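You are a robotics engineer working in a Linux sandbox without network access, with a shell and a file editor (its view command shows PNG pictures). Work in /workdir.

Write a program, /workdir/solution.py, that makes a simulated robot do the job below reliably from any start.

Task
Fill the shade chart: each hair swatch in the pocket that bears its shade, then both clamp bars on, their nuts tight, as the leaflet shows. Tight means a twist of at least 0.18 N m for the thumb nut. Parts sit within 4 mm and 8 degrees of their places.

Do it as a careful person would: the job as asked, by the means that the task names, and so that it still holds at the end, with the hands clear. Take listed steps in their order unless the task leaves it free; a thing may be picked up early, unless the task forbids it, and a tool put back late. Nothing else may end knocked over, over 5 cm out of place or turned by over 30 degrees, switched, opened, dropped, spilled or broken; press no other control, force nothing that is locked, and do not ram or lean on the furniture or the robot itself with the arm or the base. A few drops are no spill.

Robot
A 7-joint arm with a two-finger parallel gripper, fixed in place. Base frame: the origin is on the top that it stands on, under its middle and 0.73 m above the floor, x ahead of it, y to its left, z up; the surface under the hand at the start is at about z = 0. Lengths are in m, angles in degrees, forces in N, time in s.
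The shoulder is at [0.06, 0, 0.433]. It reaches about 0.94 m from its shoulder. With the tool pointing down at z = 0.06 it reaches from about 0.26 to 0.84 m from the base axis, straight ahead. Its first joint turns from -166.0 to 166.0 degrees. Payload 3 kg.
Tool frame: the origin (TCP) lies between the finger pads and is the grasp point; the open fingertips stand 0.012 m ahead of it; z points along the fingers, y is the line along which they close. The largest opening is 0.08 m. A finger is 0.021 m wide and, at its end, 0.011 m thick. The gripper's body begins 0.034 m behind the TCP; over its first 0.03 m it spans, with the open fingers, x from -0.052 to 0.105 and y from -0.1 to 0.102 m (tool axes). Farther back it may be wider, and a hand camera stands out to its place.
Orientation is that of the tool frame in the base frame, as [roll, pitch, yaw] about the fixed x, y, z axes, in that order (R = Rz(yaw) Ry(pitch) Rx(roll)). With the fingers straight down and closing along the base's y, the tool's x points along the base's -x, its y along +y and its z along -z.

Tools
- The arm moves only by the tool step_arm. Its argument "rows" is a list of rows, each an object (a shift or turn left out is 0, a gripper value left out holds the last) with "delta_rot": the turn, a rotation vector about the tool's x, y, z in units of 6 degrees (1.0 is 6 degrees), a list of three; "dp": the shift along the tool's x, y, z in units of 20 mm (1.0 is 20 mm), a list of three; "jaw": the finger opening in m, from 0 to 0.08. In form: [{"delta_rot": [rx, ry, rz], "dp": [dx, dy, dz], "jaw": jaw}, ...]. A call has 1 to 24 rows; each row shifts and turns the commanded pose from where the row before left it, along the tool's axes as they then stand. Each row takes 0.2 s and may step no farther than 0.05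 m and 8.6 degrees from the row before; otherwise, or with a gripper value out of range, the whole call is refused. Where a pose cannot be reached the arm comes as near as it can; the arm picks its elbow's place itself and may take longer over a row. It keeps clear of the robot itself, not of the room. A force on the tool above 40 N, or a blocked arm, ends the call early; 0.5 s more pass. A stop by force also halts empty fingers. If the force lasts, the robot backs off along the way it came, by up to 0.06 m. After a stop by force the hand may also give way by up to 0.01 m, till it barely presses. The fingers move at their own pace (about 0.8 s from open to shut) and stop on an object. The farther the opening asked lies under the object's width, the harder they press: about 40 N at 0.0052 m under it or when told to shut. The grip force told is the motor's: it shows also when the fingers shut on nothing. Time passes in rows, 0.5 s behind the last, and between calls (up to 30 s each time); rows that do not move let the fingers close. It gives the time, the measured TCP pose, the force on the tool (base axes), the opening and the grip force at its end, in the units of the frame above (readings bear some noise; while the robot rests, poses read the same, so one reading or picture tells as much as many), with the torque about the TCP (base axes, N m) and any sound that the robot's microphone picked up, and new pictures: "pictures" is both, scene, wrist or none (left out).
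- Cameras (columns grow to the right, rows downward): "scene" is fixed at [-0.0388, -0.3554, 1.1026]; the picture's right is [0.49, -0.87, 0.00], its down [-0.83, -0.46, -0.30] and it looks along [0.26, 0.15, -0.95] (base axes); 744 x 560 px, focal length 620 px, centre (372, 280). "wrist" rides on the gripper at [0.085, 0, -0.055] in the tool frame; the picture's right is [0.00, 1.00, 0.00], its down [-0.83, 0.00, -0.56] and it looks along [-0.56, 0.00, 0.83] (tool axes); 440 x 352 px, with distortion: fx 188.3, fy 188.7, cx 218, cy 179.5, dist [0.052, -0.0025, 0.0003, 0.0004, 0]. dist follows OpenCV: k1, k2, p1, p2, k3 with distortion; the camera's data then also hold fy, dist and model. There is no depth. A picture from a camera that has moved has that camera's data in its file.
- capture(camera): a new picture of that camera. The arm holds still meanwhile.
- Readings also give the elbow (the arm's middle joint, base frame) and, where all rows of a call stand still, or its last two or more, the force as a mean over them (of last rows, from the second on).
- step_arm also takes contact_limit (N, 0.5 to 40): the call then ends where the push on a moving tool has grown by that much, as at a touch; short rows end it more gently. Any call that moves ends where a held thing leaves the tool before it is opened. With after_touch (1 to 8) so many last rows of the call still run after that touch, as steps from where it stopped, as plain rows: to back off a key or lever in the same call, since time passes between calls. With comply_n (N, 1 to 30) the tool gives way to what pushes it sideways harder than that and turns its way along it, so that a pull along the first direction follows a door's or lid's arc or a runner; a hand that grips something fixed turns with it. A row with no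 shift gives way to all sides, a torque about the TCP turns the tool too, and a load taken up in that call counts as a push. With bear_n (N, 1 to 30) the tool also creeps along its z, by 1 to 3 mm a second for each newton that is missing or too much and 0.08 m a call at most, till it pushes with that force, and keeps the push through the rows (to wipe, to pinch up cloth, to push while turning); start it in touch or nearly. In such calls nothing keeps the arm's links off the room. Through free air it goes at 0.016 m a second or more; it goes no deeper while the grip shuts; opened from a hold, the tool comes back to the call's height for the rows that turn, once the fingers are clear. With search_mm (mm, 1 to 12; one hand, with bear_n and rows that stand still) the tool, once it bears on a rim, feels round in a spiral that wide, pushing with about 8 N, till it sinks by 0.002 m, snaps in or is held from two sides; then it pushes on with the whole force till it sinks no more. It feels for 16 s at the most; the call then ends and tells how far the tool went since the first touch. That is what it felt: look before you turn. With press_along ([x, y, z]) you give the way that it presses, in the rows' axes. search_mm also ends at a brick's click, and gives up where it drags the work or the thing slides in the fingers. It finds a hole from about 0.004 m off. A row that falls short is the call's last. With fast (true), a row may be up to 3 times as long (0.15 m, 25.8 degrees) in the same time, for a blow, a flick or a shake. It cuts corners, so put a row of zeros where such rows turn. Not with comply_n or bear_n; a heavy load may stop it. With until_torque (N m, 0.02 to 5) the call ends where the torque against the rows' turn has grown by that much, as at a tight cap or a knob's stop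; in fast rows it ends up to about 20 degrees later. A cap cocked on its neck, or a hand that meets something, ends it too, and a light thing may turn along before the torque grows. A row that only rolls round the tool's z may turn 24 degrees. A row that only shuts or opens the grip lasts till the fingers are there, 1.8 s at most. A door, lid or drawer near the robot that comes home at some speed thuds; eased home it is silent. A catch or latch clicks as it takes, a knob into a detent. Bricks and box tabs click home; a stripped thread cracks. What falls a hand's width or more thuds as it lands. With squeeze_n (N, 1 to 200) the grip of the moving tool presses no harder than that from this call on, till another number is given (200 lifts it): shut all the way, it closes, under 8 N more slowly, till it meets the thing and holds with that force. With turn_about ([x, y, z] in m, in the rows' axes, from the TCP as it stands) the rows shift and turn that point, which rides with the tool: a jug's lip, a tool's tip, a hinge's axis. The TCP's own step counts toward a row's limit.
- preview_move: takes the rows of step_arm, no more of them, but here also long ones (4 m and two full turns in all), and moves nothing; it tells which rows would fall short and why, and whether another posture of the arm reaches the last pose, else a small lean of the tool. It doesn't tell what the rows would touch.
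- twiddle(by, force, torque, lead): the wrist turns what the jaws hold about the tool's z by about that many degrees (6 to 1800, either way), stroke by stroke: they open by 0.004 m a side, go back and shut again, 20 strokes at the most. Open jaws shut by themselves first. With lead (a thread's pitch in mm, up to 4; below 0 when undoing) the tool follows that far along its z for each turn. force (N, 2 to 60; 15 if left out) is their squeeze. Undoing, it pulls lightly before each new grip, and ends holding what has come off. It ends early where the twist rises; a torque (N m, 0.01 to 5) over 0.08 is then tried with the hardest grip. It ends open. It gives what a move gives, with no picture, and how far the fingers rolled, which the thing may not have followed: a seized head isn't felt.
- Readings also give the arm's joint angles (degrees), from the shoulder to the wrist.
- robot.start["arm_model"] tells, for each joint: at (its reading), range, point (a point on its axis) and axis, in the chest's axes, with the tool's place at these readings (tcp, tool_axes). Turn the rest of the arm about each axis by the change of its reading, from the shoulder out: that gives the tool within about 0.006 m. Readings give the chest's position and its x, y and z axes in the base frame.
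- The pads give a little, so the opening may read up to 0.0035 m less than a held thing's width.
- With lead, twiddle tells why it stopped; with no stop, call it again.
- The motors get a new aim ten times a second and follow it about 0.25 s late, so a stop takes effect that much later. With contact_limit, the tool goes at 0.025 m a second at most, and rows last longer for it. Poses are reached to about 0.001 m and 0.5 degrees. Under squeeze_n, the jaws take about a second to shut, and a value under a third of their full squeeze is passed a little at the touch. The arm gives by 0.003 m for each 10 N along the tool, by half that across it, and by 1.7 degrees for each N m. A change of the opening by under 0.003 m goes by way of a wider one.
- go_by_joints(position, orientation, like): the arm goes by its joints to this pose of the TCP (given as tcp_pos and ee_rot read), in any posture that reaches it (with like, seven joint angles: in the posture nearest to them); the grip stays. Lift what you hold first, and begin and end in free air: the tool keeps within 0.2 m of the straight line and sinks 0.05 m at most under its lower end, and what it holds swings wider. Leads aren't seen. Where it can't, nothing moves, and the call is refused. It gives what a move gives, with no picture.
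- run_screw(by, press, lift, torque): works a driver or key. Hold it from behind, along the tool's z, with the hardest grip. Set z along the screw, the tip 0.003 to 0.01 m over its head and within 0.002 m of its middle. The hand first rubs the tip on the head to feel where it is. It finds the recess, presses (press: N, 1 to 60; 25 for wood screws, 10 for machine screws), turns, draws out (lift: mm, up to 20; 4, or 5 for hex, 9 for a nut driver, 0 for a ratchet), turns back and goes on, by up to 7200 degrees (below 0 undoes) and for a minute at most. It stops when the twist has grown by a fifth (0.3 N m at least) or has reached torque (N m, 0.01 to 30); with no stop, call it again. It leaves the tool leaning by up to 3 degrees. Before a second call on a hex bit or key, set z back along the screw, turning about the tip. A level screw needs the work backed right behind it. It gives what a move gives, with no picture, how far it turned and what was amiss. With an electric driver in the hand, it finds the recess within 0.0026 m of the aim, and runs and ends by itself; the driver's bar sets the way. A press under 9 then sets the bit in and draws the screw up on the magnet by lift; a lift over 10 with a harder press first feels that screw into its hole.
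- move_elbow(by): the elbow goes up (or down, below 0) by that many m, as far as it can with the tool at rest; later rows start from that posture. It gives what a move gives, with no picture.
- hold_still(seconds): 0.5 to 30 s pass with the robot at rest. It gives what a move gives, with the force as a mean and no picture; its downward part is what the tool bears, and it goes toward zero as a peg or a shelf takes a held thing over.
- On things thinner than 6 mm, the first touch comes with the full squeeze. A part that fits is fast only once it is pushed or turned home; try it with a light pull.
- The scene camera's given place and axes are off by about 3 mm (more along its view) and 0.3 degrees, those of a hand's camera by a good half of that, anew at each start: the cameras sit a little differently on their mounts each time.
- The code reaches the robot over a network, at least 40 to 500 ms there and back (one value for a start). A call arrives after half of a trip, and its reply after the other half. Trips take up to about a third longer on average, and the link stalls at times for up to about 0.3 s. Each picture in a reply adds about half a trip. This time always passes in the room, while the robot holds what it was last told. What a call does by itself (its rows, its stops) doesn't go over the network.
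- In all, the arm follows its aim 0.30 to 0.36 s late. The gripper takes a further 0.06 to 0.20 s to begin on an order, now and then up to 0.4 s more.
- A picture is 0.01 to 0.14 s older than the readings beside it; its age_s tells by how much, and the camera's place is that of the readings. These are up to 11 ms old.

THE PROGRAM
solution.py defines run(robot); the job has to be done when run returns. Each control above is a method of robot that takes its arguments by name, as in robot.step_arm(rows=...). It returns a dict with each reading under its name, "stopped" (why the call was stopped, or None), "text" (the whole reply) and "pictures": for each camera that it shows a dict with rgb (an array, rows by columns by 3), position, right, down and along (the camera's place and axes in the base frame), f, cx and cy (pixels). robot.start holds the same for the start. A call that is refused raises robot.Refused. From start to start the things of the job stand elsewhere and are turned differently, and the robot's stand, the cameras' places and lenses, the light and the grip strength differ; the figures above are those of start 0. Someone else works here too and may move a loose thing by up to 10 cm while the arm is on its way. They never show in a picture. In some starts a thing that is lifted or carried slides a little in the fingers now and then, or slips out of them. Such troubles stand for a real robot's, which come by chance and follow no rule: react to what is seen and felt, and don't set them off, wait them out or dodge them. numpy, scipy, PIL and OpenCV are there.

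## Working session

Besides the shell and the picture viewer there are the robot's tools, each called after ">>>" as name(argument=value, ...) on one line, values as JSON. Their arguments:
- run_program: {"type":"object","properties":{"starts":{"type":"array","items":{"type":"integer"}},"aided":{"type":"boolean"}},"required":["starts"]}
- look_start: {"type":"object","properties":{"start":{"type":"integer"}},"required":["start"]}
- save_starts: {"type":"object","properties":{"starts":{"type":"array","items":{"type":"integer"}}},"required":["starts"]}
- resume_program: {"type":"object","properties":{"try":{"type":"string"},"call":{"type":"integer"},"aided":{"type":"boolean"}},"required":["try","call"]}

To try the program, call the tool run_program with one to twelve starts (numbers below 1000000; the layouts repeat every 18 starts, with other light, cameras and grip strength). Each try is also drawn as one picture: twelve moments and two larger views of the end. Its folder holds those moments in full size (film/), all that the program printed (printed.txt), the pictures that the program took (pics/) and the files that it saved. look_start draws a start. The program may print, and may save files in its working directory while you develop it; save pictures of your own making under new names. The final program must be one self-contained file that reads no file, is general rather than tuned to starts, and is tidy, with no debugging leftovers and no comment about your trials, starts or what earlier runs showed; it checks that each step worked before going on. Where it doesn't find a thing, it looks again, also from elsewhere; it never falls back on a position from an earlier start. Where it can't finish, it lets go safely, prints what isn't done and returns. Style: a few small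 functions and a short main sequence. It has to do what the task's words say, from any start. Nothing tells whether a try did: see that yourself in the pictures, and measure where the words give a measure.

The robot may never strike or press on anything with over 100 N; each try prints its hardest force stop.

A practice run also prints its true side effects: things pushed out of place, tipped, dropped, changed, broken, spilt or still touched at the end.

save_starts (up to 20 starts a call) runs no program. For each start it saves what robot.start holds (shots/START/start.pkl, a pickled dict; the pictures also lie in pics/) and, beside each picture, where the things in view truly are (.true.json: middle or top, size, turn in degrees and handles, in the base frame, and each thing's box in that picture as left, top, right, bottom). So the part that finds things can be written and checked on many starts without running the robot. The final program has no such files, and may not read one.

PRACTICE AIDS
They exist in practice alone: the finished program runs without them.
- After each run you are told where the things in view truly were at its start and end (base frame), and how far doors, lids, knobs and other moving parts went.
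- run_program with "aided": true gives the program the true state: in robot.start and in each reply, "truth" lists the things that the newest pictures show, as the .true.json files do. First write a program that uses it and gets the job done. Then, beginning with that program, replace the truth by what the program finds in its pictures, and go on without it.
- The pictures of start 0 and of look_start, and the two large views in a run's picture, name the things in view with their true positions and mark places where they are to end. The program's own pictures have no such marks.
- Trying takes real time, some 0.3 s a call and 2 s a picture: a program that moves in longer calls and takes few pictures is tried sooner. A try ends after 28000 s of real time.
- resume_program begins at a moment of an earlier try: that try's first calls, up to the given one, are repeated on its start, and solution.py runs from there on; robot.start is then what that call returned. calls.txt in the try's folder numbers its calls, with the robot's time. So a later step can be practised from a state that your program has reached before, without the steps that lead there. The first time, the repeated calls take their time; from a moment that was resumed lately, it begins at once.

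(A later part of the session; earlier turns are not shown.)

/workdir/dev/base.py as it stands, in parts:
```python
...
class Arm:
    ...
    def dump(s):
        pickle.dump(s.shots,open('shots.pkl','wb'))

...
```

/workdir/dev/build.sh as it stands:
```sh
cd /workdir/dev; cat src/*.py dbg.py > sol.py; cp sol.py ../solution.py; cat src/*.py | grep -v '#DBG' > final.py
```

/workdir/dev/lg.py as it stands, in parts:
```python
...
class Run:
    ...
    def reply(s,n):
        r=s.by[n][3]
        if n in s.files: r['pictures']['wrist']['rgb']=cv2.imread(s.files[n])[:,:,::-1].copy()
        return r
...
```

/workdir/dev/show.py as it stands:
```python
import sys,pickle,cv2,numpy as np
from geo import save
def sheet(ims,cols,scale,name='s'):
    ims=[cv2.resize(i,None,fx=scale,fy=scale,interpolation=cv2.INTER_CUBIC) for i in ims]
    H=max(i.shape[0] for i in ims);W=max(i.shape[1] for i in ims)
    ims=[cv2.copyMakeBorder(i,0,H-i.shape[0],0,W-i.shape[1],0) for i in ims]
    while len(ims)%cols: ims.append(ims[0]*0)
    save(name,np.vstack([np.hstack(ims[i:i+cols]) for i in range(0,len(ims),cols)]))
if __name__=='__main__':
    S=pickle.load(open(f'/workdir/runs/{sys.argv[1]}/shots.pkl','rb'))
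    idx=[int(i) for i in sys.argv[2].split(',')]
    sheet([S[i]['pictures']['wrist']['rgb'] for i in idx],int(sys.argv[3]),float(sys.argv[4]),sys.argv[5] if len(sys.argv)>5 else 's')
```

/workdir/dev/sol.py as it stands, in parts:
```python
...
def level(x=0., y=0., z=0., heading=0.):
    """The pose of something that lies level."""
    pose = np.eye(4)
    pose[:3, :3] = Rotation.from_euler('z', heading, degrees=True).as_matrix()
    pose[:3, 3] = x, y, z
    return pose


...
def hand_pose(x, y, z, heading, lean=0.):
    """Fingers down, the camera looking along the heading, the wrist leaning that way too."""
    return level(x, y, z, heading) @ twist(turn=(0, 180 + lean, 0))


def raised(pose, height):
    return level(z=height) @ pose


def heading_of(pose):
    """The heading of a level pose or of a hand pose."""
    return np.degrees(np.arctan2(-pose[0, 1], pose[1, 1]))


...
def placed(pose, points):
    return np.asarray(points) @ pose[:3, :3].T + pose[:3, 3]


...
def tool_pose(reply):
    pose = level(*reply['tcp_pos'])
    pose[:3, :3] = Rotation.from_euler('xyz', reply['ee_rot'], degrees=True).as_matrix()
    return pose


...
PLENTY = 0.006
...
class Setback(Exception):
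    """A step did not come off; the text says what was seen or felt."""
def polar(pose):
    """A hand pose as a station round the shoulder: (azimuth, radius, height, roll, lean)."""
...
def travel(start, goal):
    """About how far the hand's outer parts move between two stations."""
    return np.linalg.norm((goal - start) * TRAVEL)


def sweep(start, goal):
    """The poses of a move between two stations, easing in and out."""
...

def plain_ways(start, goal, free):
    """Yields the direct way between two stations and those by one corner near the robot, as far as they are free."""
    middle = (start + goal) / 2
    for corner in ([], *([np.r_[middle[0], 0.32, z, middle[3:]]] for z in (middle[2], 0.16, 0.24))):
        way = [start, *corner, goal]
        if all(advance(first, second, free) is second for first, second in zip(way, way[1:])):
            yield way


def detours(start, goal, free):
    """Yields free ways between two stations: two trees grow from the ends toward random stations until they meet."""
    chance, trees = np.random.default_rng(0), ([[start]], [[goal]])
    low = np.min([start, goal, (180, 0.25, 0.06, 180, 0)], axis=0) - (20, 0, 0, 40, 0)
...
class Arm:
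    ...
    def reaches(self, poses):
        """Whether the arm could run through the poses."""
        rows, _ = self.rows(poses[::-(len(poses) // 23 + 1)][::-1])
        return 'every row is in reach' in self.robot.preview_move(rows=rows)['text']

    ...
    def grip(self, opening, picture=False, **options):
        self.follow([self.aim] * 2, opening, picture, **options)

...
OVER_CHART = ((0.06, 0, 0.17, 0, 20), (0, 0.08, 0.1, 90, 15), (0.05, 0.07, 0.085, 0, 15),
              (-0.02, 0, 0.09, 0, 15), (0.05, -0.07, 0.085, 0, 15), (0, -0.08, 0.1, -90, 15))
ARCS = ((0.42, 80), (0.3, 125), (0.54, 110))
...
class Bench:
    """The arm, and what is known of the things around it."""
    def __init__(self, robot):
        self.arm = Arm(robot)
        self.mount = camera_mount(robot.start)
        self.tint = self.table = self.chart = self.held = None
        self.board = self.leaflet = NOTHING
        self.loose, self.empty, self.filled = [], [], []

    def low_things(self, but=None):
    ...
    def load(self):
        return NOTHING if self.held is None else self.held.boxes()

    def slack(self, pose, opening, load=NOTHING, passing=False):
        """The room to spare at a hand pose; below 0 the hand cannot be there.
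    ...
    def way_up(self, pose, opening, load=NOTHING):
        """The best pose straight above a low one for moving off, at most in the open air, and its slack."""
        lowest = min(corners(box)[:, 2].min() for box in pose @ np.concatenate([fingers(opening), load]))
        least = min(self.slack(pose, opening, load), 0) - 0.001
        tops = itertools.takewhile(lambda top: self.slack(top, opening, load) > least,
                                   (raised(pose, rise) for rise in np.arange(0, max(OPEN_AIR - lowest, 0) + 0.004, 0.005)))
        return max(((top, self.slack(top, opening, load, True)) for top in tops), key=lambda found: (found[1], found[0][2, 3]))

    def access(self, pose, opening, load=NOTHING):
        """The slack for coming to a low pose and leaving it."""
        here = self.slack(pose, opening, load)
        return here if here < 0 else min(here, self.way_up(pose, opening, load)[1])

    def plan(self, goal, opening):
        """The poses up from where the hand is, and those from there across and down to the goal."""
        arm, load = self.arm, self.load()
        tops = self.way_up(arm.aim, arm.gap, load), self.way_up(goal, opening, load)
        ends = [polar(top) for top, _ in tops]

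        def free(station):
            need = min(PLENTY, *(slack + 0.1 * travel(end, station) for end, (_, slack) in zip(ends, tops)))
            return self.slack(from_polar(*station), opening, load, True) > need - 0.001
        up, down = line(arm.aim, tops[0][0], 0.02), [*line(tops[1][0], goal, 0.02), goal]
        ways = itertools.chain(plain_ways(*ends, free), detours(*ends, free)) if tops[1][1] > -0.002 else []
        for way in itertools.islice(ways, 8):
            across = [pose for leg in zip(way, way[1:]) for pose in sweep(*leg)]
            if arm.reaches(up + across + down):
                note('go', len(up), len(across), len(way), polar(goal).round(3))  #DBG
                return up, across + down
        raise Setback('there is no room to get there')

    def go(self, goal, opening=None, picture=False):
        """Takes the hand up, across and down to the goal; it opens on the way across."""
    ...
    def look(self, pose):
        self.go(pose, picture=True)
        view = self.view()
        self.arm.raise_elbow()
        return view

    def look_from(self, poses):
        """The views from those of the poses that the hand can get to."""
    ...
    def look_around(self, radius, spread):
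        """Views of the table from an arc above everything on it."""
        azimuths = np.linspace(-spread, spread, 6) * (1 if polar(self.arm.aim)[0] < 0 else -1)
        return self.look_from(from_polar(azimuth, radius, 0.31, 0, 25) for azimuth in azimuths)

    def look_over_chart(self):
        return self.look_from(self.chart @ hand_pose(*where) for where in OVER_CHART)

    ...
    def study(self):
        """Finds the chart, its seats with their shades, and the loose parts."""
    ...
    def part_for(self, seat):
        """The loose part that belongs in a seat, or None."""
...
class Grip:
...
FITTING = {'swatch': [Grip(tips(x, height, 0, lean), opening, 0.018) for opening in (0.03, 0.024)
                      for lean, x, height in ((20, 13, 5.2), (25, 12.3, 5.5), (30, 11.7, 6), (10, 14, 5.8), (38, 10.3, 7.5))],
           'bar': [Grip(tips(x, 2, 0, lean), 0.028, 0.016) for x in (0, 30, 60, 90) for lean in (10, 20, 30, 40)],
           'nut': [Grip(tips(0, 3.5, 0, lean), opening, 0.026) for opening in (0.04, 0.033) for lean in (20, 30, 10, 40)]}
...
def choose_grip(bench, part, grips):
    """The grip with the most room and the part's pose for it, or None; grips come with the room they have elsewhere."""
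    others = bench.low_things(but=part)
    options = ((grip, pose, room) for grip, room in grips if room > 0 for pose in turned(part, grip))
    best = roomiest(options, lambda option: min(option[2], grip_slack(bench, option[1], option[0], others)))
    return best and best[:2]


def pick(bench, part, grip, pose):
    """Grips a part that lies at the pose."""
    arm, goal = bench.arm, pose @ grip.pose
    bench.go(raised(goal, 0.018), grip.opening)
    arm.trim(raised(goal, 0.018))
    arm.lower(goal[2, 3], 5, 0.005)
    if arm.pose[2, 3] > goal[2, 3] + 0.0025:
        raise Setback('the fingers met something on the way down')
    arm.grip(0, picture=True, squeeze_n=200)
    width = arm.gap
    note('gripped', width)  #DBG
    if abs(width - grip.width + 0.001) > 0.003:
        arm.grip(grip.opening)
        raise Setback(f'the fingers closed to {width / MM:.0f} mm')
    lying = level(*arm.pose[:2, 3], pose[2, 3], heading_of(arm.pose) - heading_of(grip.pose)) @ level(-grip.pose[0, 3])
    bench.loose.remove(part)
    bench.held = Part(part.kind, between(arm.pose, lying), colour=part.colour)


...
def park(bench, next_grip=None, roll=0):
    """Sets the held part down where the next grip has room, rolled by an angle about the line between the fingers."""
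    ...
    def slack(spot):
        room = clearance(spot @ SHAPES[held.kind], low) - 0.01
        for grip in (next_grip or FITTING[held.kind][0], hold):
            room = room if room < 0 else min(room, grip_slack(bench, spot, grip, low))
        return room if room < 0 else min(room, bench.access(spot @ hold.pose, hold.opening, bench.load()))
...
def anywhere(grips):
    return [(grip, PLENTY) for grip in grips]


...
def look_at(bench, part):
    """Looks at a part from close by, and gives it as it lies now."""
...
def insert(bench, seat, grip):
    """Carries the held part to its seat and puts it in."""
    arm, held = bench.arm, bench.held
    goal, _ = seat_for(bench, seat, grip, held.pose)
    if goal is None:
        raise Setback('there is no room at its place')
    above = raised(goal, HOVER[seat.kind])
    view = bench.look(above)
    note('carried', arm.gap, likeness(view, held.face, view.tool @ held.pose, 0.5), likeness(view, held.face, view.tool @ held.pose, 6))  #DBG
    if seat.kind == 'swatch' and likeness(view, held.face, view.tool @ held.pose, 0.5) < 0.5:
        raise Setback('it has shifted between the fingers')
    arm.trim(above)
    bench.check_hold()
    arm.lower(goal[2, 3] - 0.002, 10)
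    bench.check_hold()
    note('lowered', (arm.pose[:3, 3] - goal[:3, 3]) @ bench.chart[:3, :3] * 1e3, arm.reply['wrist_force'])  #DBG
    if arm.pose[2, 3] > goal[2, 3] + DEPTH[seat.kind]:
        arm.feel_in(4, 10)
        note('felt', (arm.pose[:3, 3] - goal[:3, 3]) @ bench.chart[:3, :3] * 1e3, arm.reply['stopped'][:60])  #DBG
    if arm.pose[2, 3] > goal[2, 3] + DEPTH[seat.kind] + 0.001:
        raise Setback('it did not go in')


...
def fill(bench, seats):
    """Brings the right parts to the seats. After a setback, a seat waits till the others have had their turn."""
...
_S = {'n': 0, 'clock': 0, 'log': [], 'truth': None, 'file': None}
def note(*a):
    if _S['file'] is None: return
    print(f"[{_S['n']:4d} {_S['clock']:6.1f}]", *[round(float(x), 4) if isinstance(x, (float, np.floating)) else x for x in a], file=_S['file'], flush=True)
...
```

```bash
cd /workdir/dev; python - <<'E'
import pickle
from lg import *
R=Run('020_start20')
for n,nm,k,r in R.log[::-1]:
    if r.get('truth'):
        T=[t for t in r['truth'] if 'black' in t['name'] or 'bar' in t['name'] or 'nut' in t['name']]
        if any('black' in t['name'] for t in T): print(T);break
E
tail -12 x9.py; sed -n 1,400p ../runs/020_start21/log.txt | grep -B6 -A3 'SETBACK' | cut -c1-200; grep -B8 'Traceback' ../runs/020_start24/log.txt | cut -c1-200; python lg.py 020_start24 calls 279 282 | cut -c1-600
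```

```text
[{'name': 'black hair swatch', 'centre': [0.408, 0.069, 0.017], 'size': [0.028, 0.07, 0.018], 'yaw': 104.0, 'tilt': 90, 'foot_top_z': [-0.001, 0.035]}, {'name': 'clamp bar', 'centre': [0.358, 0.119, 0.006], 'size': [0.306, 0.016, 0.012], 'yaw': -10.0, 'tilt': 0, 'foot_top_z': [0.0, 0.012]}, {'name': 'clamp bar', 'centre': [0.279, -0.31, 0.006], 'size': [0.306, 0.016, 0.012], 'yaw': -10.0, 'tilt': 0, 'foot_top_z': [0.0, 0.012]}, {'name': 'thumb nut', 'centre': [0.504, 0.186, 0.009], 'size': [0.027, 0.027, 0.018], 'yaw': -104.0, 'tilt': 0, 'foot_top_z': [0.0, 0.018]}, {'name': 'thumb nut', 'centre': [0.429, -0.444, 0.009], 'size': [0.027, 0.027, 0.018], 'yaw': -102.0, 'tilt': 0, 'foot_top_z': [0.0, 0.018]}]
    for kind in ('swatch', 'nut'):
        part = max((p for p in bench.loose if p.kind == kind), key=lambda p: min(clearance(p.boxes(), bench.low_things(but=p)), .03) - abs(polar(p.pose @ hand_pose(0, 0, 0, 0))[1] - .42) * .1)
        part = look_at(bench, part)
        grip, pose = choose_grip(bench, part, anywhere(ROLLING[kind]))
        for k in range(4):
            try:
                pick(bench, part, grip, pose)
                part = park(bench, grip, 80); pose = part.pose
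                bench.look(pose @ hand_pose(0.04, 0, 0.1, 0, 15))
                note('rolled', k, pose[:2, 3], heading_of(pose), [(t['name'], t['centre'], t['yaw'], t['tilt']) for t in _S['truth'] if kind in t['name'] and np.linalg.norm(pose[:2, 3] - t['centre'][:2]) < .05])
            except Setback as e:
                note('SETBACK', e); bench.held = None; break
[ 197  371.2] go 3 3 2 [  6.43   0.23   0.09 -16.86  20.6 ]
[ 198  373.8] sits 0.8753 0.8753
[ 198  373.8] ===== swatch 8
[ 199  373.8] go 0 6 2 [ 37.17   0.26   0.1  -72.17  15.  ]
[ 201  378.3] seen swatch [237.33 183.5 ] -45.875 0.5894 ('pink hair swatch', array([-0.2, -0.2]), np.float64(-9.9))
[ 201  378.3] ===== swatch 8
[ 201  378.3] SETBACK swatch 8 it is not to be seen
[ 201  378.3] ===== swatch 9
[ 202  378.3] go 0 17 2 [80.    0.42  0.31  0.   25.  ]
[ 204  383.8] go 0 8 2 [48.    0.42  0.31  0.   25.  ]
--
[ 280  532.2] go 3 3 2 [-46.4    0.27   0.09  36.4   19.2 ]
[ 281  534.8] sits 0.8445 0.8445
[ 281  534.8] ===== swatch 8
[ 282  534.8] go 0 12 2 [ 37.     0.26   0.1  -75.75  15.  ]
[ 284  540.5] seen swatch [238.26 181.96] -51.125 0.6068 ('pink hair swatch', array([ 1.4, -0.9]), np.float64(-15.1))
[ 284  540.5] ===== swatch 8
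[ 284  540.5] SETBACK swatch 8 it is not to be seen
[ 284  540.5] ===== swatch 8
[ 285  540.5] go 0 17 2 [80.    0.42  0.31  0.   25.  ]
[ 287  545.9] go 0 8 2 [48.    0.42  0.31  0.   25.  ]
[ 269  492.9] seen bar [ 279.59 -238.63] -10.5 0.9968 ('clamp bar', array([-0.5,  0.3]), np.float64(-0.5))
[ 269  492.9] grip 0 10.0 0.0 0.028
[ 270  492.9] go 0 3 2 [-47.38   0.32   0.03  36.88  10.  ]
[ 275  501.2] gripped 0.0155
[ 275  501.2] slide 0.4 ('clamp bar', array([-0.6,  0.2]), np.float64(-0.5))
[ 276  501.2] go 4 14 2 [-6.17  0.3   0.08 85.82  9.9 ]
[ 278  508.7] carried 0.0155 0.41 0.7485
[ 281  514.2] lowered [ 0.38 -0.22  1.8 ] [-0.8, 0.5, 0.4]
[ 282  531.7] Traceback (most recent call last):
279 509.9 step_arm 2 {} [0.36, -0.0326, 0.0761] [179.9, -10.1, -100.3] [-0.5, 0.5, 0.2] [-0.05, 0.01, 0.0] 0.0155 38.0  []
280 511.0 step_arm 2 {} [0.3599, -0.0325, 0.0761] [179.9, -10.1, -100.3] [-0.5, -0.1, -0.6] [0.0, 0.0, 0.02] 0.0155 37.5  []
281 514.2 step_arm 12 {'contact_limit': 10} [0.36, -0.0327, 0.0461] [179.9, -10.0, -100.3] [-0.8, 0.5, 0.4] [0.06, 0.0, 0.05] 0.0155 38.2 stopped in row 12: the force on the tool changed by as much  []
282 531.7 step_arm 4 {'bear_n': 10, 'search_mm': 4} [0.3605, -0.0318, 0.0462] [179.6, -10.4, -99.9] [-1.5, -0.8, 6.1] [0.08, 0.03, -0.43] 0.0156 38.2  ['mean force: [-0.87, -1.21, 7.19]', 'the tool went since the first touch: [0.0005, 0.0007, -0.0004]']
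```

```bash
cd /workdir/dev; python - <<'E'
from lg import *
import glob,collections,re
from sol import *
for d in sorted(glob.glob('/workdir/runs/020*')):
    R=Run(d)
    for n,nm,k,r in R.log:
        s=r.get('stopped')
        if s and 'as much as was asked' not in s and 'left the tool' not in s and 'sank' not in s and 'torque' not in s: print(d[-7:],n,nm,{a:b for a,b in k.items() if a!='rows'},polar(tool_pose(r)).round(2),r['wrist_force'],s[:150])
V=collections.defaultdict(list)
for d in sorted(glob.glob('/workdir/runs/020*')):
    for l in open(d+'/log.txt'):
        w=l[14:].split()
        if w and w[0]=='sits': V['sits'].append(float(w[1]))
        if w and w[0]=='carried' and float(w[1])<.02 and float(w[1])>.016: V['carried'].append(float(w[2]))
        if w and w[0]=='ends': print(d[-2:],l.strip())
print({k:np.sort(v)[:10] for k,v in V.items()})
E
for s in 19 21 22 23 26 34; do echo == $s; grep -E 'twist|stroke|range' ../runs/020_start$s/log.txt | awk '{ $1="";$2=""; print}' | sed 's/.*\] //' | tr '\n' ';' | sed 's/False False//g; s/stroke//g; s/twist/t/g; s/ 0\.02[0-9]*//g; s/  */ /g' | cut -c1-900; echo; done
```

```text
start19 338 step_arm {'contact_limit': 10} [-18.86   0.32   0.05 -81.74  19.8 ] [0.1, -0.4, -0.1] stopped in row 12: the force on the tool passed its limit at 40 N (the readings are from after the stop); the commanded pose is now the measured one
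start19 378 step_arm {'contact_limit': 10} [-43.85   0.25   0.05 -56.45  20.1 ] [0.4, -0.7, 1.9] stopped in row 12: the force on the tool passed its limit at 40 N (the readings are from after the stop); the commanded pose is now the measured one
19 [ 341  733.1] ends [[1.0, 0.0], [1.0, 0.0]]
19 [ 381  819.4] ends [[1.0, 0.0], [1.0, 0.0]]
21 [ 342  651.5] ends [[1.0, 0.0], [1.0, 0.0]]
21 [ 359  685.1] ends [[1.0, 0.0], [1.0, 0.0]]
22 [ 398  756.8] ends [[1.0, 0.0], [1.0, 0.0]]
22 [ 414  786.4] ends [[1.0, 0.0], [1.0, 0.0]]
23 [ 329  597.3] ends [[1.0, 0.0], [1.0, 0.0]]
23 [ 345  625.3] ends [[1.0, 0.0], [1.0, 0.0]]
26 [ 353  671.5] ends [[1.0, 0.0], [1.0, 0.0]]
26 [ 367  699.2] ends [[1.0, 0.0], [1.0, 0.0]]
34 [ 322  666.6] ends [[1.0, 0.0], [0.9900000095367432, 0.0]]
34 [ 338  699.8] ends [[1.0, 0.0], [1.0, 0.0]]
{'carried': array([0.21, 0.87, 0.89, 0.89, 0.9 , 0.9 , 0.91, 0.94, 0.94, 0.94]), 'sits': array([0.55, 0.67, 0.67, 0.68, 0.73, 0.74, 0.75, 0.76, 0.76, 0.77])}
== 19
-5.375 0.9586 ('orange hair swatch', array([-0.7, -1. ]), np.float64(-2.4));slide 1.4 ('orange hair swatch', array([ 0.5, -0.4]), np.float64(-1.2));range 0 71.0816 -108.9184; 180 ; 360 ; 540 ; 720 ; 900 ; 1080 ; 1260 ; 1440 ; 1620 ; 1800 ; 1980 ; 2160 ; 2163 True False;t -0.01;t 0.14;t 0.03;t 0.11;t 0.19;t 0.07;t 0.23;t 0.29;t 0.21;t 0.28;t 0.18;t 0.14;t -0.03;t 0.07;t 0.18;t 0.27;t 0.2;t 0.23;t 0.53;t 0.37; 2223 False True;range 20 56.9118 -68.0882; 125 ; 250 ; 375 ; 500 ; 625 ; 750 ; 875 ; 1000 ; 1125 ; 1250 ; 1375 ; 1500 ; 1625 ; 1750 ; 1875 ; 2000 ; 2125 ; 2250 ; 2375 ; 2500 ;t 0.11;t 0.22;t 0.27;t 0.21;t 0.34;t 0.3;t 0.49;t 0.42; 2524 False True;

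== 21
-21.75 0.8459 ('orange hair swatch', array([-0.7, -0.7]), np.float64(-2.7));slide 0.7 ('orange hair swatch', array([0.2, 0.6]), np.float64(-1.7));range 0 71.0788 -108.9212; 180 ; 360 ; 540 ; 720 ; 900 ; 1080 ; 1260 ; 1440 ; 1620 ; 1800 ; 1980 ; 2160 ; 2169 True False;t 0.09;t 0.14;t 0.1;t 0.09;t 0.18;t 0.16;t 0.14;t 0.23;t 0.23;t 0.29;t 0.3;t 0.34;t 0.34; 2207 False True;range 20 56.8977 -68.1023; 125 ; 250 ; 375 ; 500 ; 625 ; 750 ; 875 ; 1000 ; 1125 ; 1250 ; 1375 ; 1500 ; 1625 ; 1750 ; 1875 ; 2000 ; 2125 ; 2250 ; 2375 ; 2500 ;t 0.13;t 0.29;t 0.24;t 0.27;t 0.32;t 0.31; 2518 False True;

== 22
-30.0 0.747 ('orange hair swatch', array([ 0.3, -1.3]), np.float64(-2.0));20.75 0.9433 ('orange hair swatch', array([ 0.1, -1.3]), np.float64(-2.3));slide -0.8 ('orange hair swatch', array([-0.1, 0.4]), np.float64(0.1));-7.375 0.9921 ('orange hair swatch', array([-0.3, -1.4]), np.float64(-1.4));23.125 0.9838 ('orange hair swatch', array([-1. , -0.6]), np.float64(-1.9));slide 0.9 ('orange hair swatch', array([-0. , 0.3]), np.float64(-0.1));78.25 0.9833 ('orange hair swatch', array([-1.1, -1.4]), np.float64(-0.8));slide 1.2 ('orange hair swatch', array([-0.3, -0. ]), np.float64(0.2));range 0 71.1095 -108.8905; 180 ; 360 ; 540 ; 720 ; 900 ; 1080 ; 1260 ; 1440 ; 1620 ; 1800 ; 1980 ; 2160 ; 2176 True False;t 0.06;t -0.05;t 0.11;t 0.05;t 0.14;t 0.17;t 0.14;t 0.17;t 0.22;t 0.2;t 0.17;t 0.16;t 0.3;t 0.3; 2217 False True;range 20 56.9067 -68.0933; 125 ; 250 ; 375 ; 500 ; 625 ; 750 ; 875 ; 1000 ; 

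== 23
-10.0 0.8789 ('orange hair swatch', array([-0. , -1.5]), np.float64(-1.0));slide -0.7 ('orange hair swatch', array([0.3, 0.2]), np.float64(0.0));range 0 71.0929 -108.9071; 180 ; 360 ; 540 ; 720 ; 900 ; 1080 ; 1260 ; 1440 ; 1620 ; 1800 ; 1980 ; 2160 ; 2168 True False;t 0.14;t 0.09;t 0.21;t 0.18;t 0.13;t 0.21;t 0.21;t 0.29;t 0.3;t 0.27;t 0.4;t 0.47; 2204 False True;range 20 56.8984 -68.1016; 125 ; 250 ; 375 ; 500 ; 625 ; 750 ; 875 ; 1000 ; 1125 ; 1250 ; 1375 ; 1500 ; 1625 ; 1750 ; 1875 ; 2000 ; 2125 ; 2250 True False;t 0.09;t 0.04;t 0.06;t 0.01;t 0.18;t 0.25;t 0.24;t 0.28;t 0.34;t 0.46; 2280 False True;

== 26
-0.875 0.9641 ('orange hair swatch', array([ 0.5, -1.3]), np.float64(-2.9));slide -0.8 ('orange hair swatch', array([0.1, 0.3]), np.float64(-1.8));range 0 83.9017 -96.0983; 180 ; 360 ; 540 ; 720 ; 900 ; 1080 ; 1260 ; 1440 ; 1620 ; 1800 ; 1980 ; 2157 True False;t 0.14;t 0.15;t 0.15;t 0.1;t 0.25;t 0.31;t 0.18;t 0.15;t 0.17;t 0.18;t 0.14;t 0.18;t 0.17;t 0.4;t 0.25;t 0.43;t 0.46; 2208 False True;range 30 76.1606 -78.8394; 155 ; 310 ; 465 ; 620 ; 775 ; 930 ; 1085 ; 1240 ; 1395 ; 1550 ; 1705 ; 1860 ; 2015 ; 2170 True False;t 0.08;t 0.11;t 0.17;t 0.2;t 0.23;t 0.3;t 0.38;t 0.37; 2193 False True;

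== 34
44.75 0.7716 ('orange hair swatch', array([-1.3, 1.3]), np.float64(1.7));slide 0.7 ('orange hair swatch', array([0.4, 0. ]), np.float64(-1.4));range 0 124.2595 -55.7405; 180 ; 360 ; 540 ; 720 ; 900 ; 1080 ; 1260 ; 1440 ; 1620 ; 1800 ; 1980 ; 2160 ; 2182 True False;t 0.12;t 0.1;t 0.13;t 0.14;t 0.06;t 0.04;t 0.05;t 0.08;t 0.0;t 0.12;t 0.13;t 0.17;t 0.23;t 0.29;t 0.18;t 0.31;t 0.17;t 0.31;t 0.27;t 0.25; 2241 ; 2242 True False;t 0.14;t 0.41;t 0.27;t 0.28;t 0.24;t 0.19;t 0.19;t 0.1;t 0.09;t 0.03;t 0.11;t 0.04;t 0.04;t -0.01;t -0.08;t 0.22;t 0.32;t 0.34; 2295 False True;range 10 44.1044 -30.8956; 75 ; 150 ; 225 ; 300 ; 375 ; 450 ; 525 ; 600 ; 675 ; 750 ; 825 ; 900 ; 975 ; 1050 ; 1125 ; 1200 ; 1275 ; 1350 ; 1425 ; 1500 ; 1575 ; 1650 ; 1725 ; 1800 ; 1875 ; 1950 ; 2025 ; 2100 ; 2175 ; 2184 True False;t -0.03;t 0.07;t 0.1;t 0.12;t 0.15;t 0.13;t 0.2;t 0.15;t 0.18;t 0.27;t 0.34;t 0.3;t 0.19;t 0.21;t
```

```bash
cd /workdir/dev; grep -E 'twist|True' ../runs/020_start34/log.txt | grep -v move| awk '{print $2,$4,$5,$6,$7}' | tr '\n' ';' | cut -c1-600; echo; python - <<'E'
from lg import *
from sol import *
R=Run('020_start34');C=R.bench['chart']
ns=[int(l[1:5]) for l in open(R.dir+'/log.txt') if 'twist' in l]
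for n,nm,k,r in R.log:
    if ns[0]-3<=n<=ns[0]+42 and nm=='step_arm':
        p=tool_pose(r);d=p[:3,3]-placed(C,(.0525,0,0));F=np.array(r['wrist_force'])
        T=[t for t in r.get('truth') or [] if 'nut' in t['name']]
        print(n,len(k['rows']),round(heading_of(p),1),(d*1e3).round(1),r['wrist_force'],r['ft_torque'],round(r['ft_torque'][2]+np.cross(d,F)[2],2),r['finger_gap'],r['gripper_force'],[ (t['yaw'],t['centre'][2]) for t in T])
E
python lg.py 020_start19 calls 335 340 | cut -c1-300; grep -A3 -E '^\[ 33[58] ' ../runs/020_start19/log.txt | cut -c1-200
```

```text
396 stroke 2182 True False;399 twist 0.12  ;400 twist 0.1  ;401 twist 0.13  ;402 twist 0.14  ;403 twist 0.06  ;404 twist 0.04  ;405 twist 0.05  ;406 twist 0.08  ;407 twist 0.0  ;408 twist 0.12  ;409 twist 0.13  ;410 twist 0.17  ;411 twist 0.23  ;412 twist 0.29  ;413 twist 0.18  ;414 twist 0.31  ;415 twist 0.17  ;416 twist 0.31  ;417 twist 0.27  ;418 twist 0.25  ;420 stroke 2242 True False;423 twist 0.14  ;424 twist 0.41  ;425 twist 0.27  ;426 twist 0.28  ;427 twist 0.24  ;428 twist 0.19  ;429 twist 0.19  ;430 twist 0.1  ;431 twist 0.09  ;432 twist 0.03  ;433 twist 0.11  ;434 twist 0.04  ;435 t

396 24 101.8 [ 0.1  0.4 57.5] [0.9, -0.7, -0.9] [-0.02, -0.02, -0.09] -0.09 0.0247 10.8 [(-145.0, 0.05), (-18.0, 0.009)]
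397 3 124.6 [ 0.  -0.4 57.3] [-0.6, -0.4, 0.1] [0.0, 0.02, 0.01] 0.01 0.035 0.0 [(-145.0, 0.05), (-18.0, 0.009)]
398 2 124.5 [-0.1  0.  57.6] [0.5, 0.1, 2.6] [0.04, 0.05, -0.06] -0.06 0.0259 23.2 [(-145.0, 0.05), (-18.0, 0.009)]
399 1 121.9 [-0.1  0.  57.6] [0.2, -0.5, -0.3] [0.03, -0.08, 0.13] 0.13 0.0259 23.9 [(-148.0, 0.05), (-18.0, 0.009)]
400 1 118.8 [-0.2  0.2 57.6] [3.8, -0.6, -0.7] [0.05, -0.01, 0.11] 0.11 0.0259 22.5 [(-150.0, 0.05), (-18.0, 0.009)]
401 1 115.9 [-0.3  0.3 57.6] [3.8, 3.0, 0.0] [0.02, -0.05, 0.14] 0.14 0.0257 23.2 [(-151.0, 0.05), (-18.0, 0.009)]
402 1 112.8 [-0.3  0.5 57.6] [2.1, 1.9, 0.5] [-0.02, -0.02, 0.15] 0.15 0.0256 22.7 [(-151.0, 0.05), (-18.0, 0.009)]
403 1 110.2 [-0.1  0.  57.6] [1.0, 1.6, 0.5] [0.0, -0.05, 0.07] 0.07 0.0255 23.4 [(-151.0, 0.05), (-18.0, 0.009)]
404 1 106.9 [ 0.  -0.2 57.6] [1.4, 3.8, 0.0] [0.01, -0.02, 0.05] 0.05 0.0255 22.6 [(-151.0, 0.05), (-18.0, 0.009)]
405 1 104.0 [-0.1  0.  57.6] [0.2, 2.0, -0.4] [0.04, -0.05, 0.06] 0.06 0.0251 22.9 [(-151.0, 0.05), (-18.0, 0.009)]
406 1 101.2 [ 0.  -0.4 57.6] [-0.5, -0.2, 1.3] [0.03, 0.01, 0.09] 0.09 0.0249 22.4 [(-151.0, 0.05), (-18.0, 0.009)]
407 1 98.0 [ 0.  -0.4 57.8] [-0.6, 0.2, 0.4] [-0.16, 0.12, 0.01] 0.01 0.0243 23.3 [(-151.0, 0.05), (-18.0, 0.009)]
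408 1 95.5 [ 0.  -0.3 57.8] [2.3, -0.2, -0.2] [-0.02, 0.0, 0.13] 0.13 0.0243 22.9 [(-153.0, 0.05), (-18.0, 0.009)]
409 1 92.5 [ 0.  -0.3 57.8] [1.5, 0.5, 0.6] [0.03, -0.04, 0.14] 0.14 0.0243 23.1 [(-156.0, 0.05), (-18.0, 0.009)]
410 1 89.5 [ 0.  -0.3 57.9] [0.8, -1.3, -0.6] [0.03, 0.15, 0.18] 0.18 0.0243 23.3 [(-158.0, 0.05), (-18.0, 0.009)]
411 1 86.6 [ 0.  -0.3 57.9] [-0.8, 1.6, -0.8] [-0.02, -0.14, 0.24] 0.24 0.0244 22.7 [(-160.0, 0.05), (-18.0, 0.009)]
412 1 83.6 [ 0.  -0.2 58. ] [1.7, -3.0, 1.3] [0.04, 0.03, 0.3] 0.3 0.0244 23.4 [(-162.0, 0.05), (-18.0, 0.009)]
413 1 80.8 [ 0.  -0.2 58. ] [-0.4, -0.3, 0.3] [-0.19, -0.22, 0.19] 0.19 0.0244 23.4 [(-164.0, 0.05), (-18.0, 0.009)]
414 1 78.0 [-0.1 -0.3 58. ] [-2.1, 1.4, 0.0] [-0.04, -0.04, 0.32] 0.32 0.0246 22.8 [(-166.0, 0.05), (-18.0, 0.009)]
415 1 74.8 [ 0.  -0.1 58. ] [-1.6, 1.4, 3.6] [-0.11, 0.01, 0.18] 0.18 0.0249 22.9 [(-167.0, 0.05), (-18.0, 0.009)]
416 1 72.2 [ 0.1  0.2 57.9] [0.7, -0.8, 2.2] [-0.02, 0.0, 0.32] 0.32 0.025 23.4 [(-168.0, 0.05), (-18.0, 0.009)]
417 1 68.9 [ 0.2  0.4 57.8] [2.0, 1.0, 2.9] [-0.05, -0.08, 0.28] 0.28 0.0255 22.9 [(-168.0, 0.05), (-18.0, 0.009)]
418 1 66.0 [ 0.   0.1 57.7] [3.9, 0.3, 3.1] [0.0, -0.01, 0.26] 0.26 0.0256 23.0 [(-168.0, 0.05), (-18.0, 0.009)]
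419 4 124.9 [-0.1 -0.5 57.4] [0.0, -0.9, 0.4] [0.01, 0.0, -0.02] -0.02 0.0345 0.1 [(-168.0, 0.05), (-18.0, 0.009)]
420 24 123.4 [ 0.   0.1 57.4] [0.9, -0.4, 0.2] [-0.01, -0.01, -0.06] -0.06 0.0247 10.8 [(-168.0, 0.05), (-18.0, 0.009)]
421 2 124.5 [-0.1  0.1 57.3] [0.0, 0.6, -0.3] [-0.01, 0.02, 0.0] -0.0 0.0348 0.1 [(-168.0, 0.05), (-18.0, 0.009)]
422 2 124.5 [ 0.   0.1 57.3] [-1.4, -0.7, 4.1] [-0.15, 0.21, 0.04] 0.04 0.0245 23.8 [(-168.0, 0.05), (-18.0, 0.009)]
423 1 121.7 [ 0.   0.1 57.4] [1.0, 0.3, -4.6] [0.09, -0.09, 0.14] 0.14 0.0247 23.0 [(-168.0, 0.05), (-18.0, 0.009)]
424 1 119.3 [-0.1  0.3 57.7] [0.0, -0.1, -5.7] [0.0, 0.04, 0.41] 0.41 0.0249 23.2 [(-169.0, 0.05), (-18.0, 0.009)]
425 1 116.1 [-0.1  0.3 57.8] [-1.4, 2.5, -3.1] [0.04, 0.08, 0.27] 0.27 0.0249 23.2 [(-169.0, 0.05), (-18.0, 0.009)]
426 1 113.2 [ 0.1  0.  57.9] [0.5, 1.4, -3.0] [0.01, 0.09, 0.28] 0.28 0.0253 23.3 [(-169.0, 0.05), (-18.0, 0.009)]
427 1 110.2 [ 0.1  0.1 57.9] [-2.6, 0.8, -2.6] [0.02, -0.04, 0.24] 0.24 0.0253 23.0 [(-169.0, 0.05), (-18.0, 0.009)]
428 1 107.2 [ 0.1  0.1 58. ] [-0.7, -0.5, -3.5] [0.01, -0.01, 0.19] 0.19 0.0258 23.2 [(-169.0, 0.05), (-18.0, 0.009)]
429 1 104.3 [ 0.1  0.  58.1] [1.0, -0.5, -1.9] [-0.01, 0.05, 0.19] 0.19 0.0259 22.8 [(-169.0, 0.05), (-18.0, 0.009)]
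430 1 101.2 [ 0.1 -0.2 58.2] [0.0, -0.6, -2.2] [-0.05, -0.07, 0.1] 0.1 0.0261 22.9 [(-169.0, 0.05), (-18.0, 0.009)]
431 1 98.1 [ 0.   0.4 58.3] [-0.8, -3.1, 1.6] [-0.05, 0.03, 0.09] 0.09 0.0261 23.1 [(-170.0, 0.05), (-18.0, 0.009)]
432 1 95.0 [ 0.2  0.7 58.3] [-1.3, 3.6, 2.8] [-0.01, 0.13, 0.03] 0.03 0.026 22.8 [(-170.0, 0.05), (-18.0, 0.009)]
433 1 92.0 [ 0.3  0.3 58.1] [-0.7, -0.2, 2.0] [0.0, 0.03, 0.11] 0.11 0.0259 22.9 [(-170.0, 0.05), (-18.0, 0.009)]
434 1 89.1 [ 0.1  0.1 57.8] [-0.5, 0.0, 2.4] [0.02, 0.06, 0.04] 0.04 0.0256 23.2 [(-170.0, 0.05), (-18.0, 0.009)]
435 1 86.3 [ 0.1  0.2 57.7] [0.3, -0.4, 3.0] [0.0, 0.03, 0.04] 0.04 0.0252 23.4 [(-170.0, 0.05), (-18.0, 0.009)]
436 1 83.1 [ 0.1  0.1 57.7] [-0.7, 0.6, 1.1] [0.02, -0.06, -0.01] -0.01 0.025 22.9 [(-170.0, 0.05), (-18.0, 0.009)]
437 1 80.2 [ 0.1 -0.1 57.7] [-1.8, 1.3, -0.2] [-0.05, -0.17, -0.08] -0.08 0.0247 23.0 [(-169.0, 0.05), (-18.0, 0.009)]
438 1 77.7 [ 0.1  0.1 57.7] [-0.3, 0.6, -0.1] [0.03, 0.09, 0.22] 0.22 0.0247 23.1 [(-170.0, 0.05), (-18.0, 0.009)]
439 1 75.0 [ 0.2  0.4 57.7] [0.5, -0.2, 0.1] [0.04, 0.06, 0.32] 0.32 0.0245 23.2 [(-170.0, 0.05), (-18.0, 0.009)]
440 1 72.1 [ 0.2  0.3 57.7] [0.9, -0.9, 0.0] [0.08, 0.07, 0.34] 0.34 0.0251 23.0 [(-170.0, 0.05), (-18.0, 0.009)]
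441 6 34.3 [ 0.   0.7 57.1] [-0.2, -0.1, 0.8] [0.04, -0.02, -0.02] -0.02 0.0346 0.2 [(-170.0, 0.05), (-18.0, 0.009)]
335 720.2 move_elbow 0 {'by': 0.15} [0.3598, -0.1024, 0.0784] [-180.0, -19.7, 79.5] [0.8, -0.3, 0.2] [0.0, 0.02, 0.0] 0.0156 42.8  ['out of reach, approached as far as the arm can: row 1']
336 721.6 step_arm 2 {} [0.3598, -0.1024, 0.0784] [-180.0, -19.7, 79.5] [0.2, 0.8, -0.6] [-0.03, 0.01, 0.01] 0.0156 43.0  []
337 723.1 step_arm 2 {} [0.3604, -0.1027, 0.0783] [-180.0, -19.7, 79.5] [0.3, -0.3, -0.5] [0.02, -0.02, 0.04] 0.0156 43.0  []
338 726.5 step_arm 12 {'contact_limit': 10} [0.3597, -0.1024, 0.0467] [-180.0, -19.8, 79.4] [0.1, -0.4, -0.1] [-0.03, 0.02, -0.01] 0.0156 42.8 stopped in row 12: the force on the tool passed its limit at ['stops so far: 1, the hardest at 40 N']
339 728.0 step_arm 2 {} [0.3597, -0.1024, 0.0467] [-180.0, -19.8, 79.5] [-0.5, 0.0, 0.2] [0.0, 0.0, -0.01] 0.0206 0.1  ['mean force: [-0.12, -0.05, 0.29]', 'stops so far: 1, the hardest at 40 N']
[ 335  720.2] carried 0.0156 0.7737 0.7867
[ 338  726.5] lowered [-0.21 -0.07  0.7 ] [0.1, -0.4, -0.1]
[ 340  728.0] go 2 14 2 [-18.72   0.32   0.17   8.31  20.  ]
[ 341  733.1] ends [[1.0, 0.0], [1.0, 0.0]]
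[ 341  733.1] ===== near bar
```

```bash
cd /workdir/dev; cp -r src src_020; python - <<'E'
import re
def sub(f,a,b):
    s=open(f).read();assert s.count(a)==1,(f,a,s.count(a));open(f,'w').write(s.replace(a,b))
sub('src/c_motion.py','''def plain_ways(start, goal, free):
    """Yields the direct way between two stations and those by one corner near the robot, as far as they are free."""
    middle = (start + goal) / 2
    for corner in ([], *([np.r_[middle[0], 0.32, z, middle[3:]]] for z in (middle[2], 0.16, 0.24))):
        way = [start, *corner, goal]
''','''def plain_ways(start, goal, free):
    """Yields those of the simple ways between two stations that are free.

    They go directly, by a corner near the robot, or by two corners with the hand upright, which unwinds the wrist.
    """
    middle = (start + goal) / 2
    single = [[np.r_[middle[0], 0.32, z, middle[3:]]] for z in (middle[2], 0.16, 0.24)]
    double = [[np.array([end[0], radius, z, end[3], 0]) for end, radius in zip((start, goal), radii)]
              for z in (0.12, 0.2, 0.34) for radii in itertools.product((0.31, 0.46), repeat=2)]
    for stops in ([], *single, *double):
        way = [start, *stops, goal]
''')
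sub('src/d_bench.py','''        for way in itertools.islice(ways, 8):
            across = [pose for leg in zip(way, way[1:]) for pose in sweep(*leg)]
            if arm.reaches(up + across + down):
                note('go', len(up), len(across), len(way), polar(goal).round(3))  #DBG
                return up, across + down
''','''        for way in itertools.islice(ways, 20):
            across = [pose for leg in zip(way, way[1:]) for pose in sweep(*leg)]
            if arm.reaches([*up, *across, *down, raised(goal, -0.02)]):
                note('go', len(up), len(across), len(way), polar(goal).round(3))  #DBG
                return up, across + down
        self.shunned.append(polar(goal))
''')
sub('src/d_bench.py','''        self.loose, self.empty, self.filled = [], [], []
''','''        self.loose, self.empty, self.filled, self.shunned = [], [], [], []
''')
sub('src/d_bench.py','''        """The slack for coming to a low pose and leaving it."""
        here = self.slack(pose, opening, load)
        return here if here < 0 else min(here, self.way_up(pose, opening, load)[1])
''','''        """The slack for coming to a low pose and leaving it; it counts for less where the hand has failed before."""
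        here = self.slack(pose, opening, load)
        failures = sum(travel(polar(pose), station) < 0.04 for station in self.shunned)
        return here if here < 0 else min(here, self.way_up(pose, opening, load)[1]) * 0.1 ** failures
''')
sub('src/e_job.py','''        raise Setback('the fingers met something on the way down')''','''        bench.shunned.append(polar(goal))
        raise Setback('the fingers met something on the way down')''')
sub('src/e_job.py',"arm.reply['stopped'][:60])","str(arm.reply['stopped'])[:60])")
E
cat > x10.py <<'E'


def job(robot):
    """drops parts on the chart and photographs them"""
    bench = Bench(robot); bench.study(); seats = list(bench.empty); arm = bench.arm
    rng = np.random.default_rng(int(abs(bench.chart[0, 3]) * 1e7))
    n = int(rng.integers(2, 9))
    fill(bench, seats[:min(n, 6)])
    if n > 6: fill(bench, seats[6:n])
    note('CLEAN'); bench.look_over_chart()
    todo = [[s] for s in seats[n:]][:5] + [[seats[14]], [seats[15]], [seats[12]]]
    for (seat,) in todo:
        try:
            if bench.held is not None: park(bench)
            part = bench.part_for(seat) and look_at(bench, bench.part_for(seat))
            found = part and choose_grip(bench, part, anywhere(FITTING[part.kind]))
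            if not found: continue
            pick(bench, part, *found)
            for k in range(50):
                side = rng.choice([-1, 1])
                goal = bench.chart @ hand_pose(rng.uniform(-.07, .11), side * rng.uniform(.03, .175), rng.uniform(.085, .12), rng.uniform(-50, 50), 20)
                if bench.slack(goal, .03, bench.load(), True) >= PLENTY: break
            bench.go(goal)
            bench.held = None; arm.grip(arm.gap + .02)
            if seat.kind == 'swatch': bench.empty.remove(seat)
            bench.look(bench.chart @ hand_pose(*OVER_CHART[0]))
            T = min((t for t in _S['truth'] if seat.kind in t['name'] and not any(np.linalg.norm(np.array(t['centre'][:2]) - placed(f.pose, (-.028, 0, 0))[:2]) < .006 for f in bench.filled) and not any(t['name'] == o['name'] and np.linalg.norm(np.array(t['centre']) - o['centre']) < .01 for o in _S.setdefault('old', []))),
                    key=lambda t: np.linalg.norm(np.array(t['centre'][:2]) - placed(goal, (.02, 0, 0))[:2]))
            _S['old'].append(T)
            note('DROP', seat.name, part.colour, T)
            _S.setdefault('drops', []).append({'n': _S['n'], 'kind': seat.kind, 'colour': part.colour, 'shade': seat.colour, 'truth': T})
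            azimuth = polar(level(*T['centre']) @ hand_pose(0, 0, 0, 0))[0]
            bench.look_from(level(*T['centre'][:2], 0, azimuth + roll) @ hand_pose(0.04, 0, 0.11, 0, 15) for roll in (-50, 0, 50))
        except Setback as e: note('SETBACK', e)
    note('ALL'); bench.look_over_chart(); bench.look_around(*ARCS[0])
    pickle.dump(_S.get('drops'), open('drops.pkl', 'wb'))
_run = job
E
sh build.sh; cat sol.py x10.py > ../solution.py; python -c "import sys;sys.path.insert(0,'..');import solution"
```

```text
(no output)
```

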